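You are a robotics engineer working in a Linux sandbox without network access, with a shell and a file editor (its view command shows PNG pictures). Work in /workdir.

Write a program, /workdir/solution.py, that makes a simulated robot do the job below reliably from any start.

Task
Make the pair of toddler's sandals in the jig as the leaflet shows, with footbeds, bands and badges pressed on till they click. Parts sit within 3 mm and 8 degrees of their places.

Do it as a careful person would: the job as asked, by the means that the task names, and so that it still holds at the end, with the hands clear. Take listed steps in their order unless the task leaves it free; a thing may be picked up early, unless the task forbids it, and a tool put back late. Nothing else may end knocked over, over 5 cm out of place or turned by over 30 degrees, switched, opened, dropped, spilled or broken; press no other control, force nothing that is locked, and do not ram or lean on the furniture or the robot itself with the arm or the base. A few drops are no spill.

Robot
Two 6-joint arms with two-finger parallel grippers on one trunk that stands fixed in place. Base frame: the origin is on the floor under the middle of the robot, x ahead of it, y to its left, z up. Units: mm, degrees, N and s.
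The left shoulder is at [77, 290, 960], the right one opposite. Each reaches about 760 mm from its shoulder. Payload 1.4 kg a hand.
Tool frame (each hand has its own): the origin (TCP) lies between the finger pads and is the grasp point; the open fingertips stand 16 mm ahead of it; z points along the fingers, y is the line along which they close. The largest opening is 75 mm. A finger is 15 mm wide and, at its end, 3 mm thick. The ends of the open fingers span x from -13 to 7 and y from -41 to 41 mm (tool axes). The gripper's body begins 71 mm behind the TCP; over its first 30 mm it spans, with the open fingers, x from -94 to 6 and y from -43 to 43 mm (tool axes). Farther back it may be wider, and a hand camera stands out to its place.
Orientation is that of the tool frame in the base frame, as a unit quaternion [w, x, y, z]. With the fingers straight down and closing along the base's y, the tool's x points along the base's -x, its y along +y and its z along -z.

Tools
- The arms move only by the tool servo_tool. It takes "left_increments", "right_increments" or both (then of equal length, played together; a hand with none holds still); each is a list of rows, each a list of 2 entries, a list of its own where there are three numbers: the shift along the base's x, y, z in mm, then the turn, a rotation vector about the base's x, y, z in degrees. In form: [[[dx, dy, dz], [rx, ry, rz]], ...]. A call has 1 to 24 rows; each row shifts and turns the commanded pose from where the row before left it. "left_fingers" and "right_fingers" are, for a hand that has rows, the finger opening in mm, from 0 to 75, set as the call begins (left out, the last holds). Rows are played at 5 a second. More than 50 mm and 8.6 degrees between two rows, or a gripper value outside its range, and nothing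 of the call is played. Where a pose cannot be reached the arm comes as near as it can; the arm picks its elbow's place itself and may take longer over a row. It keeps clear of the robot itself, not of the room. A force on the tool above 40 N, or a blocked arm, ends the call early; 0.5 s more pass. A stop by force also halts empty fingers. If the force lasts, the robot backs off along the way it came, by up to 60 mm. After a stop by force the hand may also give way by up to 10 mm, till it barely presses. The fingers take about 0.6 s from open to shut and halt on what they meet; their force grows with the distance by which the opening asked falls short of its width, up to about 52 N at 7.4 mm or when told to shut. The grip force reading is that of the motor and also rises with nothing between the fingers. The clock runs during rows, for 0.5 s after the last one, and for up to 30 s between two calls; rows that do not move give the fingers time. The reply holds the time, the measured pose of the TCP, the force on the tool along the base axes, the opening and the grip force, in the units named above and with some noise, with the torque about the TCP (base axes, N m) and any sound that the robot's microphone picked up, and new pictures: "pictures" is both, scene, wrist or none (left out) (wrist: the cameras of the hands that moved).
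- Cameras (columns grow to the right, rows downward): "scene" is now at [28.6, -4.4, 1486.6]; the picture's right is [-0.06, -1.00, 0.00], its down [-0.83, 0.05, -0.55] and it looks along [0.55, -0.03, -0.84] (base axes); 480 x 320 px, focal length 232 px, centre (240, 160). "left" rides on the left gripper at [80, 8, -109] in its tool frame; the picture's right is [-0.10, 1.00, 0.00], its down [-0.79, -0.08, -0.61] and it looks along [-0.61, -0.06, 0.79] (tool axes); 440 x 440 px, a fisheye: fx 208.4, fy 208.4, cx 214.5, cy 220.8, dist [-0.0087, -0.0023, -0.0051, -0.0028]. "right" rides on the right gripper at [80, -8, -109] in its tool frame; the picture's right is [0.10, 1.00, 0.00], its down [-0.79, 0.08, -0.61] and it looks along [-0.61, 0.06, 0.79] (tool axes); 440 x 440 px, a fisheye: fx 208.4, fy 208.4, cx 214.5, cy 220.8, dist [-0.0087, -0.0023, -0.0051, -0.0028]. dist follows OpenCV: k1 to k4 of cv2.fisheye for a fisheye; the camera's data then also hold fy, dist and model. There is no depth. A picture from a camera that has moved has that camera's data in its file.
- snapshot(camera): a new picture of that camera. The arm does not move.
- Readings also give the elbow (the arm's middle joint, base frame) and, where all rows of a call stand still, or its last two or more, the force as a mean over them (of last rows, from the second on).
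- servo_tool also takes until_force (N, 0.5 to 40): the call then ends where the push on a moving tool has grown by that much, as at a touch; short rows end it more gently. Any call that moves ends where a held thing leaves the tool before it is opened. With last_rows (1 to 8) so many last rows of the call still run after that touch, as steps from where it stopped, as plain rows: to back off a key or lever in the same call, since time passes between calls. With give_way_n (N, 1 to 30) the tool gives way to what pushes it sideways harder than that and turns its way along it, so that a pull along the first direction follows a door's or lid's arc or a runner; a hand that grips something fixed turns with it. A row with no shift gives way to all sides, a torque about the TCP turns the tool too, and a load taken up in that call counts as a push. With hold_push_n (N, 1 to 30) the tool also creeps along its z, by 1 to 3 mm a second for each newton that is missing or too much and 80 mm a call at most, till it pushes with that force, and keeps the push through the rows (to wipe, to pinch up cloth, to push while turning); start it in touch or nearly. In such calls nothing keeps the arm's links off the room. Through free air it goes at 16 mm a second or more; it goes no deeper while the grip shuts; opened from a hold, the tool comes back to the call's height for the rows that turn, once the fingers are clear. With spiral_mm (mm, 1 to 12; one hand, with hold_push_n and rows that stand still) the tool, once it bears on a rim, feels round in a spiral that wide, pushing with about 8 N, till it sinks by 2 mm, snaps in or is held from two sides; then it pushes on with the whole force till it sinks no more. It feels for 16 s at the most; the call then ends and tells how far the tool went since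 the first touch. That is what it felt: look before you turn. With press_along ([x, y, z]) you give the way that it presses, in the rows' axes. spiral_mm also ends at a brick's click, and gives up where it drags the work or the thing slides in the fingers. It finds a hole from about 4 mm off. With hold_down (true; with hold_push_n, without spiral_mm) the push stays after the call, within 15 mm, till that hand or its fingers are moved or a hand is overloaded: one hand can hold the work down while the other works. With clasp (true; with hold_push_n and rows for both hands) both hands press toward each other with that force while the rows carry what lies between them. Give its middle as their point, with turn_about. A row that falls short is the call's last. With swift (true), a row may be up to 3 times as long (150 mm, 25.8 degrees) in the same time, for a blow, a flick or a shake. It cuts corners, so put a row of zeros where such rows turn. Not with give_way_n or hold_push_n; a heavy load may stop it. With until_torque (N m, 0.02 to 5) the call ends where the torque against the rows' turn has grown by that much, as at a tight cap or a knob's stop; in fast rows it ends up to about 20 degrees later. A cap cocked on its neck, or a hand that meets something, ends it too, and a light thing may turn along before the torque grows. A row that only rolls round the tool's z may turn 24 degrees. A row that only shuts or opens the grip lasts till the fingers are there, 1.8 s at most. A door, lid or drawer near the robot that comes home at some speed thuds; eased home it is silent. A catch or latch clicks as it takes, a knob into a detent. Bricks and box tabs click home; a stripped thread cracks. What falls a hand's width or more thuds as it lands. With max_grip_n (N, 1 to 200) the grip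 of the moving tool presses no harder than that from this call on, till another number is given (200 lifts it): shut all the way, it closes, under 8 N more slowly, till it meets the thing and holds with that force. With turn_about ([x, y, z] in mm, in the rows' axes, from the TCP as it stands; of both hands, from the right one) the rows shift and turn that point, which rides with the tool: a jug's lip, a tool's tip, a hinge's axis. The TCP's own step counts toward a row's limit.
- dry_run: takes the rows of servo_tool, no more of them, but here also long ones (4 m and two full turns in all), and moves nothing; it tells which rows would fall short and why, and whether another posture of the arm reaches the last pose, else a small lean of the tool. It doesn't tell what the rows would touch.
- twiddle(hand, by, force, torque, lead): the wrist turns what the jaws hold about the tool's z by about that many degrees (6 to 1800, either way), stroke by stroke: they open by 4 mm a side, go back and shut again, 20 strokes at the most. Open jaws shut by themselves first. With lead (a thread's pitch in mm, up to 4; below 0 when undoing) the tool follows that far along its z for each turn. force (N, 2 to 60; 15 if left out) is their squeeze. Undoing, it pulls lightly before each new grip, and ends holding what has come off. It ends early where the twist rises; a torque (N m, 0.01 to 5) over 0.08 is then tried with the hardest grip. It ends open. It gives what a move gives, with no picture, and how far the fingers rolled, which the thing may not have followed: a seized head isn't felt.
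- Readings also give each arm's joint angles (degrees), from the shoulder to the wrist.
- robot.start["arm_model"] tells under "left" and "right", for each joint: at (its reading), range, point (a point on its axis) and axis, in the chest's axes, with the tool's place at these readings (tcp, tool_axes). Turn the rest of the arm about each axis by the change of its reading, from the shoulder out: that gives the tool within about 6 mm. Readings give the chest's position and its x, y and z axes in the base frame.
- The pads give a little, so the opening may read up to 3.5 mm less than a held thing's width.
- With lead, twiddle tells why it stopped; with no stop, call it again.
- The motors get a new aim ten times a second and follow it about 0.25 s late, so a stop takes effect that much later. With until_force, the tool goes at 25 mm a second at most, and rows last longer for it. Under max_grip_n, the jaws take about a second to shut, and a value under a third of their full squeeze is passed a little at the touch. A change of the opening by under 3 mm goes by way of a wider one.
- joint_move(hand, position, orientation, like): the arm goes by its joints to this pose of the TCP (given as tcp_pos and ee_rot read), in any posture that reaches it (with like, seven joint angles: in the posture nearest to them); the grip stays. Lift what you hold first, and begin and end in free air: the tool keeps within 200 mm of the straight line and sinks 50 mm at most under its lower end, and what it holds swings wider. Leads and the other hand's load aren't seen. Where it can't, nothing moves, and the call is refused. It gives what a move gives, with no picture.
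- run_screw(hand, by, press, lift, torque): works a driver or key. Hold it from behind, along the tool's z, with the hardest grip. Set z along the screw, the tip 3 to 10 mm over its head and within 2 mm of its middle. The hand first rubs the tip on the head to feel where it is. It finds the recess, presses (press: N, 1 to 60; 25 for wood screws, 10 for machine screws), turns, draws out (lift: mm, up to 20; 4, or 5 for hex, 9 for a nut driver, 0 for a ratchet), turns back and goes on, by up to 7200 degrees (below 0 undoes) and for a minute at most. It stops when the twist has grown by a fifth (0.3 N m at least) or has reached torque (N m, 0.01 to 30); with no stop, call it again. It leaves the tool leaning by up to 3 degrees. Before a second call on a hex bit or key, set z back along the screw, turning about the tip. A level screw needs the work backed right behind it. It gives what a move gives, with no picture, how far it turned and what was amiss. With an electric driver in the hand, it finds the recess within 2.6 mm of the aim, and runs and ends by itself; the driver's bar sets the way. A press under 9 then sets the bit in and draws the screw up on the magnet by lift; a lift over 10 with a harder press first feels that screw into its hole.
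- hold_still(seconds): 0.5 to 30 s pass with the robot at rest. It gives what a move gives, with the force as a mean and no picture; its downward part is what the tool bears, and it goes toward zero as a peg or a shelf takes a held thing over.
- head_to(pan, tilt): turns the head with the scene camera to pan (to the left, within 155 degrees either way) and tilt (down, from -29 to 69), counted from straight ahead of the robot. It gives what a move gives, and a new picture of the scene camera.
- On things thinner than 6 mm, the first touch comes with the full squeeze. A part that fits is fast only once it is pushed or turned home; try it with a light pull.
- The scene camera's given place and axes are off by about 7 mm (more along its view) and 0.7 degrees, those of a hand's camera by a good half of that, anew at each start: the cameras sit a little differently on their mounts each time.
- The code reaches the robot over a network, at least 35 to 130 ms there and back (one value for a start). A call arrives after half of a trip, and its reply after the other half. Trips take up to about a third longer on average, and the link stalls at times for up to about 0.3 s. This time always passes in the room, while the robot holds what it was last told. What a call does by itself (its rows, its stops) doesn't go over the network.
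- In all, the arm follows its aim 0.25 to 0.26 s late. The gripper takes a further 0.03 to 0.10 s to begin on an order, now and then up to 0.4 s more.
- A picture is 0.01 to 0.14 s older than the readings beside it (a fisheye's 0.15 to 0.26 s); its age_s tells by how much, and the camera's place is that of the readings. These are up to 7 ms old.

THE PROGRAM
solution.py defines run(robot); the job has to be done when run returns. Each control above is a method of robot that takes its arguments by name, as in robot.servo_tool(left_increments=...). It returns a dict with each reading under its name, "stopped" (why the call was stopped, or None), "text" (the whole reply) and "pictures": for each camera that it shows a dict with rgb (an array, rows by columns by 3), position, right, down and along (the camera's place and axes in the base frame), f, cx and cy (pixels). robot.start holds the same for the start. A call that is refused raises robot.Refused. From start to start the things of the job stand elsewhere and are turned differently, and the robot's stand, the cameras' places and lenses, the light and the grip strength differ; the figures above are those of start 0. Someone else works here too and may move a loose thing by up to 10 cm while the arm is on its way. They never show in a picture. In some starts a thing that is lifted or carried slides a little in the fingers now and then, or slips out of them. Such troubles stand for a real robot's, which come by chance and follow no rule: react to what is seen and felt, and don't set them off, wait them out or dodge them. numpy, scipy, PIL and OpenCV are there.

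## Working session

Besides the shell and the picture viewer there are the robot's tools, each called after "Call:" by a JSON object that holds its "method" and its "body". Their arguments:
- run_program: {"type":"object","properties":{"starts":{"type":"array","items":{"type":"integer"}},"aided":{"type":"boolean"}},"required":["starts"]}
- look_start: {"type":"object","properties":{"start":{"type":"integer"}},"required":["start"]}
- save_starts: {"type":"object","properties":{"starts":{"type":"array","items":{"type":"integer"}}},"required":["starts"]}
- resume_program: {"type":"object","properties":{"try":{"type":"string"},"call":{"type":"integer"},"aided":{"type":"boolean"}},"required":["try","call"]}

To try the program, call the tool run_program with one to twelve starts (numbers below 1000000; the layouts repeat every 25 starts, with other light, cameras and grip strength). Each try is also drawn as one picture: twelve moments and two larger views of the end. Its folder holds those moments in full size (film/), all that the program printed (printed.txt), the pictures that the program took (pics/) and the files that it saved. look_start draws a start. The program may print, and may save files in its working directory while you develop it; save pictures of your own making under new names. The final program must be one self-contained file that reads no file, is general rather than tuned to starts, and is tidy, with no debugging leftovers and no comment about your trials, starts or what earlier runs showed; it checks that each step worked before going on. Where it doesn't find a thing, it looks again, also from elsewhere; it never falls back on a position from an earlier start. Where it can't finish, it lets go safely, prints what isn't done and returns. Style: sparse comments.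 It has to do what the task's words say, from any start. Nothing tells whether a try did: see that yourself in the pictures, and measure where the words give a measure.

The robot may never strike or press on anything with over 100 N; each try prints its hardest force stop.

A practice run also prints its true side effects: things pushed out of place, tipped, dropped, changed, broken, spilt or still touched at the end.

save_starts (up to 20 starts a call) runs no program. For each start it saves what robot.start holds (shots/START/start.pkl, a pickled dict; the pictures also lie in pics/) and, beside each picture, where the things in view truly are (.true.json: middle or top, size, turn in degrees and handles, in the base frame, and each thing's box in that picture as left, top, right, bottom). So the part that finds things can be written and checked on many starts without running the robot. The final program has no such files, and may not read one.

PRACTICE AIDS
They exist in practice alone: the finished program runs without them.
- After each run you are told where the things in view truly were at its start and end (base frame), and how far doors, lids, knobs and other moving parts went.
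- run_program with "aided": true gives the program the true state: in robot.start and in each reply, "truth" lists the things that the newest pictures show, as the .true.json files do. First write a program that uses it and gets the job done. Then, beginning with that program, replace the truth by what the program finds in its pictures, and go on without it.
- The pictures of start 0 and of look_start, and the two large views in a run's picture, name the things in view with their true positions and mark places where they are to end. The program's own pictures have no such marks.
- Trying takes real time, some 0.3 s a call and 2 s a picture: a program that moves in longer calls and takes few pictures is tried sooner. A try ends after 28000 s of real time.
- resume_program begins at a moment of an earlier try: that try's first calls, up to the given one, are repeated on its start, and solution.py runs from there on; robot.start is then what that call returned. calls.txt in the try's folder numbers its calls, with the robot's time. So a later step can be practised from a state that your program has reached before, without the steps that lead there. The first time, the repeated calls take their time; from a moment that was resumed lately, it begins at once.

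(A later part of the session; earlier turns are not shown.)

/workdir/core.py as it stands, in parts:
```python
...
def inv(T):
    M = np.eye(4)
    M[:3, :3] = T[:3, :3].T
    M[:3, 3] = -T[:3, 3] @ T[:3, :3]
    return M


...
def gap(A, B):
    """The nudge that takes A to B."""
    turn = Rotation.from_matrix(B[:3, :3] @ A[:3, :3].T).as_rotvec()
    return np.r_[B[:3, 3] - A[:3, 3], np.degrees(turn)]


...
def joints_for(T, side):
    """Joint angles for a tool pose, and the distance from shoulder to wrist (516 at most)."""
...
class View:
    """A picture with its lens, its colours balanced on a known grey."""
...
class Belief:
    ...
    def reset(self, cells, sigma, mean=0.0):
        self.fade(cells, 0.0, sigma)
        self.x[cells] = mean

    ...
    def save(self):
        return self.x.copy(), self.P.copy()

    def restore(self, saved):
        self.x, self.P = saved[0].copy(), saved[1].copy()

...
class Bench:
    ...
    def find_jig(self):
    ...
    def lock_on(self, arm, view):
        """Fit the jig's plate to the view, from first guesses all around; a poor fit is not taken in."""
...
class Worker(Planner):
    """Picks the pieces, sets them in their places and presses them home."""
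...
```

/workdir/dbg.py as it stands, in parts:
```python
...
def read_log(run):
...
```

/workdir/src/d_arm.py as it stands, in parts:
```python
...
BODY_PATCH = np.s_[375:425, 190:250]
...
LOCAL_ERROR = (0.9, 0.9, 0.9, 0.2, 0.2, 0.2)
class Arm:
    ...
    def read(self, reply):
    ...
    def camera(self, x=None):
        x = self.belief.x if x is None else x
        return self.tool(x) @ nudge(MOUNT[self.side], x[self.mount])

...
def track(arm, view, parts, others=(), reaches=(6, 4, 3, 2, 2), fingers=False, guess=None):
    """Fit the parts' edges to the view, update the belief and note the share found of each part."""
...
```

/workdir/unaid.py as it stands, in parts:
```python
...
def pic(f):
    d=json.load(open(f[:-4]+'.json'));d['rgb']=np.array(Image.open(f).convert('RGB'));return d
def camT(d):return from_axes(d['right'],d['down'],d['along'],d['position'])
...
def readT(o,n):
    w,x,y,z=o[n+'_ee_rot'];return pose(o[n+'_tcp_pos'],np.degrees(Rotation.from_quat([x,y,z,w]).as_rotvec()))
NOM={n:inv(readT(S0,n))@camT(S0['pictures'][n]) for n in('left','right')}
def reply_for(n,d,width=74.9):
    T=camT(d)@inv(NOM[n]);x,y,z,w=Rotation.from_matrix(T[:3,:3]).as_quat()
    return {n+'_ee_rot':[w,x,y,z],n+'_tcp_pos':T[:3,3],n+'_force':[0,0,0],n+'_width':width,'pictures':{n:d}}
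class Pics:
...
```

View /workdir/v/a.png

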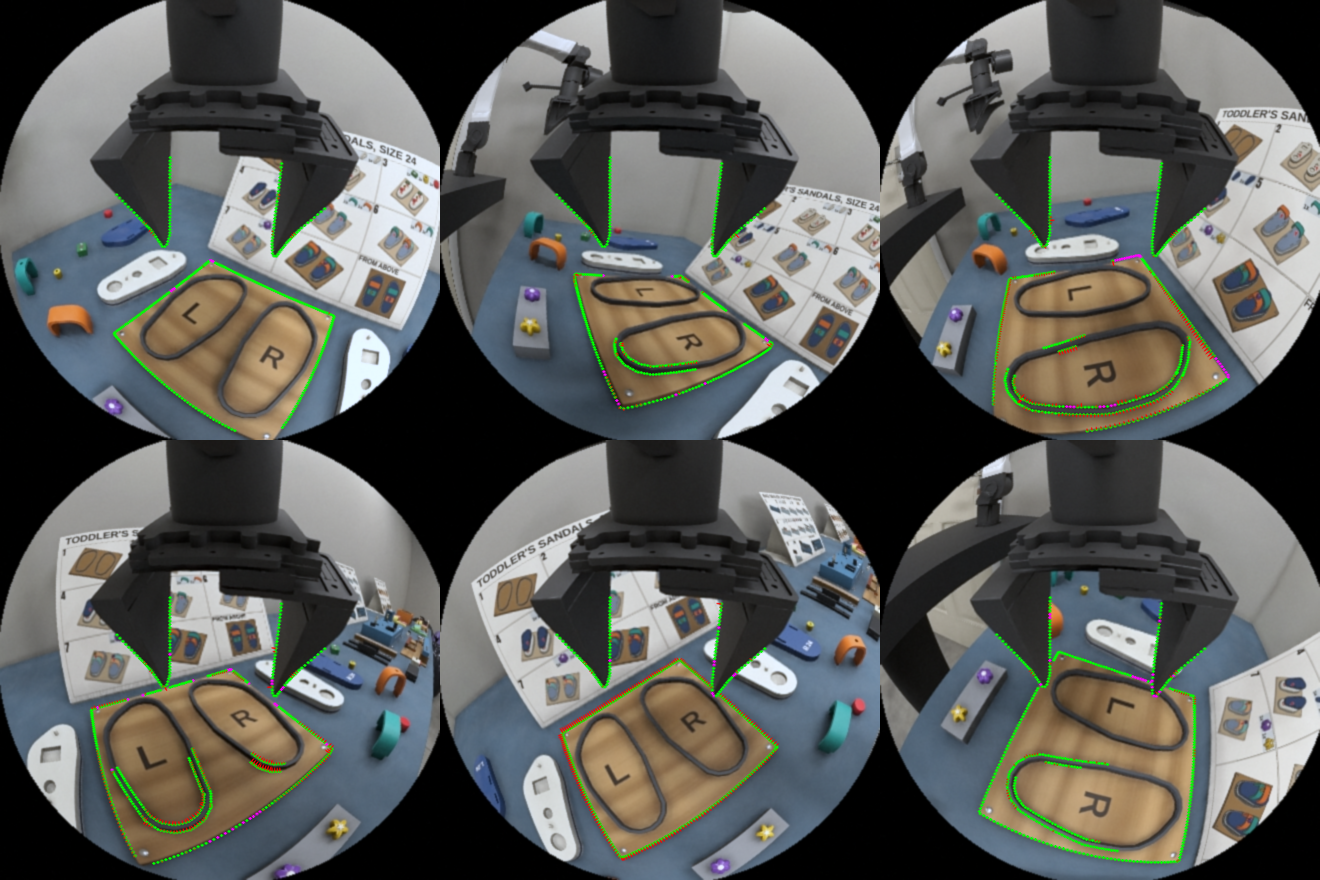

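```bash
cd /workdir && cat > t71.py <<'E'
from unaid import *
L,b=read_log(sys.argv[1]);n='right'
for i,(name,k,o) in enumerate(L[:22]):
    if name=='snapshot' and n in o['pictures']:
        p=o['pictures'][n];T=camT(p)@inv(NOM[n]);print(i,'snap',list(o),p.get('age_s'),gap(last,T),joints_for(T,-1)[0])
    elif n+'_ee_rot' in o:
        last=readT(o,n);print(i,name,len(k.get(n+'_increments',[])),o['time_s'],o[n+'_force'],o[n+'_torque'],o[n+'_joint angles'],o['stopped'],last[:3,3])
print(np.array(L[10][1]['right_increments']).reshape(-1,6))
print(L[10][2]['text'])
E
python3 t71.py 042_348
```

```text
0 start 0 0.0 [0.0, 0.1, -0.1] [0.02, 0.01, -0.01] [16.1, 13.5, 0.0, 94.0, 72.9, 89.8, 15.8] None [ 334.9 -207.9  960.9]
1 servo_tool 0 3.2 [-0.1, 0.2, 0.4] [-0.01, 0.0, 0.0] [16.1, 13.4, 0.0, 94.0, 72.9, 89.8, 15.8] None [ 334.9 -207.8  960.9]
2 servo_tool 18 7.5 [0.1, 0.3, 0.3] [0.0, 0.02, -0.04] [-50.3, 2.3, 0.0, 92.1, 77.2, 89.4, -5.1] None [ 231.6 -509.8 1020.5]
4 servo_tool 3 9.5 [-0.6, 1.2, -0.9] [-0.03, 0.01, -0.03] [-50.8, 2.6, 0.0, 91.3, 77.5, 89.3, -5.6] None [ 230.7 -513.  1022.8]
5 servo_tool 0 12.6 [-0.7, 2.1, -1.1] [-0.01, -0.02, 0.01] [-50.8, 2.6, 0.0, 91.3, 77.5, 89.3, -5.6] None [ 230.8 -513.1 1022.9]
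6 servo_tool 22 17.8 [1.4, -0.3, 0.4] [0.0, 0.03, 0.03] [30.7, 39.9, 0.0, 64.2, 60.2, 89.9, 0.2] None [458.9 -62.5 917.7]
7 snap ['stopped', 'text', 'taken', 'truth', 'pictures'] 0.208 [ 3.36  1.39  0.27  0.1  -0.05 -0.21] [30.63 40.89 62.51 60.87 89.89  0.32]
8 servo_tool 12 22.7 [1.1, 0.9, 0.1] [-0.02, 0.06, -0.03] [19.2, 9.4, 0.0, 127.5, 8.9, 69.5, -33.6] None [ 405.8 -142.3  865. ]
9 snap ['stopped', 'text', 'taken', 'truth', 'pictures'] 0.207 [ 2.58  1.87  0.99  0.1   0.12 -0.14] [ 19.31   9.93 126.59   9.17  69.57 -33.3 ]
10 servo_tool 11 26.5 [4.3, 1.3, 0.4] [-0.03, 0.01, -0.02] [19.2, 60.2, 0.0, 42.3, 76.8, 62.7, -47.3] None [492.6 -99.5 859.5]
11 snap ['stopped', 'text', 'taken', 'truth', 'pictures'] 0.22 [ 2.25  2.14  0.33 -0.01  0.09 -0.18] [ 19.3   61.62  39.58  78.04  62.74 -46.98]
12 servo_tool 18 31.6 [-0.5, -0.7, -1.2] [0.06, 0.02, 0.0] [35.5, 53.7, 0.0, 52.4, 76.7, 113.2, 73.3] None [449.9 -54.1 863.2]
13 snap ['stopped', 'text', 'taken', 'truth', 'pictures'] 0.217 [ 2.98 -1.05  0.72  0.09 -0.03 -0.2 ] [ 35.26  54.25  51.28  77.19 113.23  73.2 ]
14 servo_tool 10 35.1 [-4.1, -0.9, -0.3] [-0.01, -0.02, -0.03] [22.5, 45.3, 0.0, 58.7, 72.0, 88.8, 62.8] None [465.7 -86.1 904.2]
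15 snap ['stopped', 'text', 'taken', 'truth', 'pictures'] 0.226 [ 2.88 -0.85 -0.19  0.01 -0.06 -0.18] [22.23 46.05 57.47 72.5  88.79 62.74]
16 servo_tool 20 40.7 [0.2, 0.3, 1.2] [-0.03, 0.0, -0.04] [35.8, 47.5, 0.0, 63.8, 64.3, 89.5, -63.5] None [458.3 -59.6 863.6]
17 snap ['stopped', 'text', 'taken', 'truth', 'pictures'] 0.204 [ 1.36  2.22 -0.12  0.07  0.04 -0.23] [ 35.89  48.29  62.47  64.87  89.46 -63.19]
18 servo_tool 24 46.5 [-2.9, 1.4, -2.5] [0.01, -0.06, 0.04] [-45.0, 9.8, 0.0, 81.7, 86.8, 90.0, -0.6] None [ 254.  -494.5 1032.5]
19 servo_tool 2 47.6 [-1.7, 0.5, -1.4] [-0.01, -0.08, 0.03] [-45.0, 9.9, 0.0, 81.5, 86.8, 90.0, -0.6] None [ 254.3 -494.8 1032.6]
20 servo_tool 0 52.2 [-0.8, 1.4, -1.4] [-0.03, -0.02, 0.02] [-45.0, 9.9, 0.0, 81.5, 86.9, 90.0, -0.6] None [ 254.4 -494.9 1032.7]
[[33.6  13.84  2.28 -2.43  5.35  2.99]
 [30.46 13.98  2.17 -1.94  6.71  3.39]
 [18.61  9.99 -0.97 -1.47  6.86  3.3 ]
 [ 4.8   4.1  -2.87 -0.73  4.72  2.14]
 [-0.04  1.13 -1.84 -0.27  2.22  0.96]
 [-0.52  0.33 -0.91 -0.11  0.99  0.42]
 [-0.26  0.07 -0.31 -0.03  0.32  0.13]
 [-0.26  0.07 -0.31 -0.03  0.32  0.13]
 [ 0.13 -1.11 -3.73 -0.12  0.44  0.05]
 [ 0.    0.    0.    0.    0.    0.  ]
 [ 0.    0.    0.    0.    0.    0.  ]]
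time_s: 26.5
left_tcp_pos: [268.5, 362.5, 1021.3]
left_ee_rot: [0.075, -0.086, 0.993, 0.01]
left_force: [0.0, 0.1, 0.3]
left_mean force: [0.44, -0.15, -0.07]
left_torque: [0.02, 0.01, 0.03]
left_width: 74.9
left_gripper_force: 0.1
left_joint angles: [-15.9, -9.5, 0.0, 102.9, 77.8, 89.5, -5.9]
left_elbow: [37.1, 294.1, 1220.0]
right_tcp_pos: [492.6, -99.5, 859.5]
right_ee_rot: [0.063, -0.534, 0.812, 0.227]
right_force: [4.3, 1.3, 0.4]
right_mean force: [4.85, 1.46, 0.24]
right_torque: [-0.03, 0.01, -0.02]
right_width: 74.9
right_gripper_force: 0.0
right_joint angles: [19.2, 60.2, 0.0, 42.3, 76.8, 62.7, -47.3]
right_elbow: [294.9, -217.9, 1091.1]
right joints allow a turn about the tool's z of: [170.0, -70.0]
chest position: [-0.1, -0.0, 960.2]
chest axes: [[1.0, 0.0, 0.0], [0.0, 1.0, 0.0], [0.0, 0.0, 1.0]]
head pan, tilt: [-2.8, 61.6]
```

```bash
cd /workdir && cat > t72.py <<'E'
from calev import *
import unaid
L,b=read_log('042_348');s=L[0][2]
for n in NOM:NOM[n]=inv(readT(s,n))@camT(s['pictures'][n])
core.say=lambda *a:0
def shots_of(run,W=None):
    r=Pics(run);W=W or Worker(r)
    if W.jig is None:W.find_jig()
    else:r.i=1
    a=W.arms[1];out=[]
    for f in r.fs[r.i:]:
        if 'right' not in f:
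            if len(out)>=6 and 0:break
            continue
        p=pic(f);a.read(reply_for('right',p));a.grey+=p['rgb'][BODY_PATCH].mean(axis=(0,1));v=View(p,a.grey);out.append((copy.copy(a),v,os.path.basename(f)))
        if len(out)>=int(sys.argv[1]):break
    return W,out
W,A=shots_of('041_348');W,B=shots_of('042_348',W)
for k,(a,v,f) in enumerate(A[:6]+B[:2]+B[3:6]):
    W.belief.reset(a.local,LOCAL_ERROR);v.T=a.camera()
    if k==0:track(a,v,[],reaches=(12,10,8,6,4,3,2,2),fingers=True)
    print(f,W.lock_on(a,v),W.belief.x[a.local])
x=W.belief.x;print('stand',x[a.stand],'zero',x[a.zero],'sag',x[a.sag],'mount',x[a.mount])
for a,v,f in A+B:
    s=W.belief.save();W.belief.P*=0;W.belief.x[a.local]=0;W.belief.reset(a.zero,[1.5]*6,s[0][a.zero]);W.belief.reset(a.local,LOCAL_ERROR)
    track(a,v,W.fixed[:1],reaches=(24,18,12,8,6,4,3,2,2));print(f,a.q.round(),'load',a.load,'dq',W.belief.x[a.zero]-s[0][a.zero],W.fixed[0].share and round(W.fixed[0].share,2));W.belief.restore(s)
E
export OMP_NUM_THREADS=1; python3 t72.py 16
```

```text
010_right.png True [-0.05  0.01 -0.05  0.01 -0.04 -0.01]
013_right.png True [-0.06 -0.45  0.15 -0.   -0.   -0.07]
015_right.png True [-0.2  -0.96 -0.61  0.    0.04 -0.01]
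018_right.png True [-0.19  0.16  0.13 -0.01 -0.02  0.06]
020_right.png True [ 0.19  0.01 -0.12 -0.09 -0.08 -0.05]
023_right.png True [0.65 0.25 0.2  0.09 0.12 0.03]
009_right.png True [ 0.63  0.33  0.53 -0.   -0.11  0.01]
011_right.png True [-0.83 -0.24  0.36  0.07 -0.03 -0.07]
017_right.png True [-0.11 -0.61 -0.58 -0.16  0.09 -0.1 ]
019_right.png True [ 0.64 -0.68  0.34 -0.17 -0.08  0.  ]
022_right.png True [ 0.24  0.27  0.09 -0.    0.08  0.02]
stand [-32.15  -7.51   0.03   0.53   0.1   -0.64] zero [ 1.23 -0.32 -1.5  -7.16  1.46  0.43] sag [0.   0.04 0.03 0.23 0.8  0.  ] mount [-5.63 -3.33 -0.43  0.   -0.35  0.18]
010_right.png [31. 40. 64. 60. 90.  0.] load [ 0.   11.3   5.71  0.39  0.   -0.  ] dq [ 0.13  0.11 -0.39  0.21  0.14  0.01] 0.99
013_right.png [ 13.   1. 130.  10.  59. -37.] load [0.   5.79 5.7  0.93 0.19 0.  ] dq [-0.16  0.67 -0.77  0.59 -0.54 -0.45] 0.7
015_right.png [ 18.  46.  52.  79.  58. -81.] load [ 0.   11.65  5.36  0.06  0.25 -0.  ] dq [-0.37 -0.14  0.37 -0.04 -0.4  -0.3 ] 0.89
018_right.png [ 35.  37.  64.  71. 108.  74.] load [ 0.   10.76  5.5   0.18 -0.13 -0.  ] dq [ 0.33 -0.31  0.53 -0.32  0.36  0.16] 0.94
020_right.png [16. 45. 53. 75. 76. 21.] load [ 0.   11.55  5.46  0.17  0.13 -0.01] dq [ 0.22 -0.11  0.1  -0.07  0.33  0.16] 0.95
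023_right.png [ 35.  47.  56.  68.  94. -31.] load [ 0.   11.89  5.53  0.21 -0.05  0.  ] dq [-0.12  0.36 -0.73  0.41 -0.28 -0.09] 0.96
054_right.png [ 16.   8. 107.  60.  85.  -5.] load [ 0.    6.51  5.34  0.11  0.04 -0.  ] dq [-0.8   0.21 -0.3   0.08 -0.54 -0.48] 0.94
057_right.png [ 4. 33. 75. 51. 84. -4.] load [ 0.   10.59  5.85  0.54  0.04 -0.  ] dq [-0.28 -0.61 -0.01  0.73 -0.52 -0.4 ] 0.85
059_right.png [-18.  38.  69.  52.  84.  -3.] load [ 0.   11.17  5.83  0.52  0.05 -0.  ] dq [ 0.15 -0.02  0.05  0.07 -0.15  0.01] 0.98
062_right.png [-29.  12. 103.  60.  84.  -4.] load [ 0.    7.15  5.27  0.07  0.05 -0.  ] dq [ 0.14  0.01  0.12  0.15 -0.23 -0.02] 1.0
091_right.png [ 2. 38. 91. 42. 84. -6.] load [ 0.   10.32  5.03  0.21  0.05 -0.  ] dq [ 0.33 -0.92  0.79 -0.02  0.1   0.13] 0.67
094_right.png [ 3. 50. 47. 79. 85. -4.] load [ 0.   11.97  5.37  0.1   0.04 -0.  ] dq [ 0.23 -0.2   0.56  0.01 -0.01 -0.05] 0.81
096_right.png [-1. 47. 67. 62. 90. 37.] load [ 0.   11.68  5.3   0.07  0.02 -0.  ] dq [ 0.21  0.01 -0.01  0.01 -0.06 -0.04] 0.99
099_right.png [  7.  50.  66.  62.  80. -44.] load [ 0.   11.86  5.25  0.05  0.07 -0.  ] dq [ 0.34 -0.47  0.51 -0.06  0.18  0.16] 0.99
101_right.png [ 3. 51. 62. 62. 84. -5.] load [ 0.   12.11  5.33  0.09  0.05 -0.  ] dq [ 0.13 -0.53  0.62 -0.09  0.01  0.01] 0.71
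104_right.png [  3.  34. 100.  30.  84.  -2.] load [ 0.    9.86  4.97  0.39  0.05 -0.  ] dq [-0.13 -1.04  0.94  0.04 -0.   -0.01] 0.65
009_right.png [31. 40. 64. 60. 90.  0.] load [ 0.   11.3   5.71  0.39  0.   -0.  ] dq [ 0.09  0.08 -0.33  0.15  0.12  0.02] 0.98
011_right.png [ 19.  10. 127.   9.  69. -34.] load [0.   6.77 5.29 0.84 0.14 0.  ] dq [-0.21 -0.48  0.92 -0.87 -0.35  0.2 ] 0.79
014_right.png [ 19.  61.  41.  77.  63. -47.] load [ 0.   12.89  5.31 -0.01  0.22 -0.01] dq [ 0.95  2.4  -0.86 -3.26 -0.58  0.59] 0.39
017_right.png [ 36.  54.  52.  77. 113.  73.] load [ 0.   12.24  5.23 -0.08 -0.18  0.01] dq [-0.04  0.75 -1.16  0.74  0.17  0.11] 0.76
019_right.png [23. 46. 58. 72. 89. 63.] load [ 0.   11.6   5.41  0.09  0.04 -0.  ] dq [ 0.02  0.07 -0.26  0.18  0.26 -0.04] 1.0
022_right.png [ 36.  48.  63.  65.  89. -64.] load [ 0.   11.83  5.38  0.1  -0.02  0.  ] dq [-0.01  0.13 -0.31  0.24 -0.06 -0.02] 0.97
055_right.png [19. 19. 95. 67. 90. -2.] load [ 0.    8.05  5.17 -0.06  0.   -0.  ] dq [-0.58  0.09 -0.16 -0.09 -0.4  -0.26] 0.99
058_right.png [ 8. 46. 59. 60. 90. -1.] load [ 0.   11.95  5.71  0.39  0.   -0.  ] dq [-0.24 -0.98  0.17  1.21 -0.37 -0.36] 0.76
060_right.png [-13.  50.  50.  63.  91.   1.] load [ 0.   12.41  5.74  0.43 -0.01  0.  ] dq [ 0.29  0.07  0.16  0.18 -0.19 -0.09] 0.97
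063_right.png [-23.  22.  91.  67.  91.   2.] load [ 0.    8.49  5.23 -0.02 -0.01  0.  ] dq [-0.24 -0.61  0.31  0.72 -0.3  -0.47] 0.97
097_right.png [ 6. 50. 76. 50. 90. -0.] load [ 0.   11.63  4.99  0.07 -0.    0.  ] dq [ 0.47 -0.38  0.34  0.08  0.05  0.08] 0.61
099_right.png [ 6. 50. 79. 47. 90.  0.] load [ 0.   11.54  4.87  0.07  0.   -0.  ] dq [ 0.3  -0.14  0.1   0.15 -0.16  0.02] 0.6
107_right.png [23. 53. 69. 55. 94. 23.] load [ 0.   12.05  5.13  0.06 -0.02  0.  ] dq [-0.22 -0.12  0.26  0.11 -0.51 -0.18] 0.71
109_right.png [23. 54. 70. 53. 94. 23.] load [ 0.   12.08  5.06  0.05 -0.02  0.  ] dq [-0.23 -0.08  0.07  0.32 -0.51 -0.23] 0.67
113_right.png [23. 55. 70. 51. 94. 23.] load [ 0.   12.14  4.99  0.05 -0.03  0.  ] dq [ 0.49 -0.65  0.34  0.14  0.85 -0.24] 0.62
117_right.png [23. 54. 68. 55. 95. 23.] load [ 0.   12.08  5.1   0.05 -0.03  0.  ] dq [-0.14 -0.17  0.22  0.26 -0.01 -0.06] 0.71
```

```bash
cd /workdir; ls; wc -l src/*.py
```

```text
__pycache__
a0.txt
a1.txt
ba.pkl
ba.py
badges.pk
build.py
calev.py
calls.py
close.pkl
col.py
core.py
core_027.py
core_030.py
core_035.py
core_040.py
dbg.py
dev.py
e1.py
e2.py
e3.py
e4.py
e5.py
ed.py
ev.py
ev_new.txt
ev_old.txt
evall.sh
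everr.py
evs.py
evv.py
exp.py
final.py
fing.py
frozen
h1.txt
h2.txt
hid.py
jig1.pkl
jig1.py
kin.py
lag.py
last.py
lg.sh
lg2.sh
med_left.npy
med_right.npy
mont.py
pics
plantest.py
plot.py
r24.txt
rec.py
rec_old.py
resume.txt
rob.py
runs
score.py
shots
show.py
slips.py
sol_dev.py
sol_drop.py
sol_far.py
sol_final.py
sol_final_040.py
sol_first.py
sol_mix.py
sol_one.py
solution.py
src
src_030
src_035
src_036
src_038
src_040
src_old1
src_old2
src_old3
src_old4
start0
t1.py
t10.py
t11.py
t12.py
t13.py
t14.py
t15.py
t16.py
t17.py
t18.py
t19.py
t2.py
t20.py
t21.py
t22.py
t23.py
t24.py
t25.py
t26.py
t27.py
t28.py
t29.py
t3.py
t30.py
t31.py
t32.py
t4.py
t40.py
t41.py
t42.py
t43.py
t44.py
t45.py
t46.py
t47.py
t48.py
t5.py
t50.py
t51.py
t52.py
t53.py
t54.py
t55.py
t56.py
t57.py
t6.py
t60.py
t61.py
t62.py
t63.py
t64.py
t65.py
t66.py
t7.py
t70.py
t71.py
t72.py
t8.py
t9.py
tab.py
tr.py
ud0.pkl
ud1.pkl
unaid.py
v
vis.py
   159 src/a_geom.py
   210 src/b_models.py
   391 src/c_vision.py
   256 src/d_arm.py
   115 src/e_parts.py
   416 src/f_bench.py
   184 src/g_plan.py
   369 src/h_work.py
  2100 total
```

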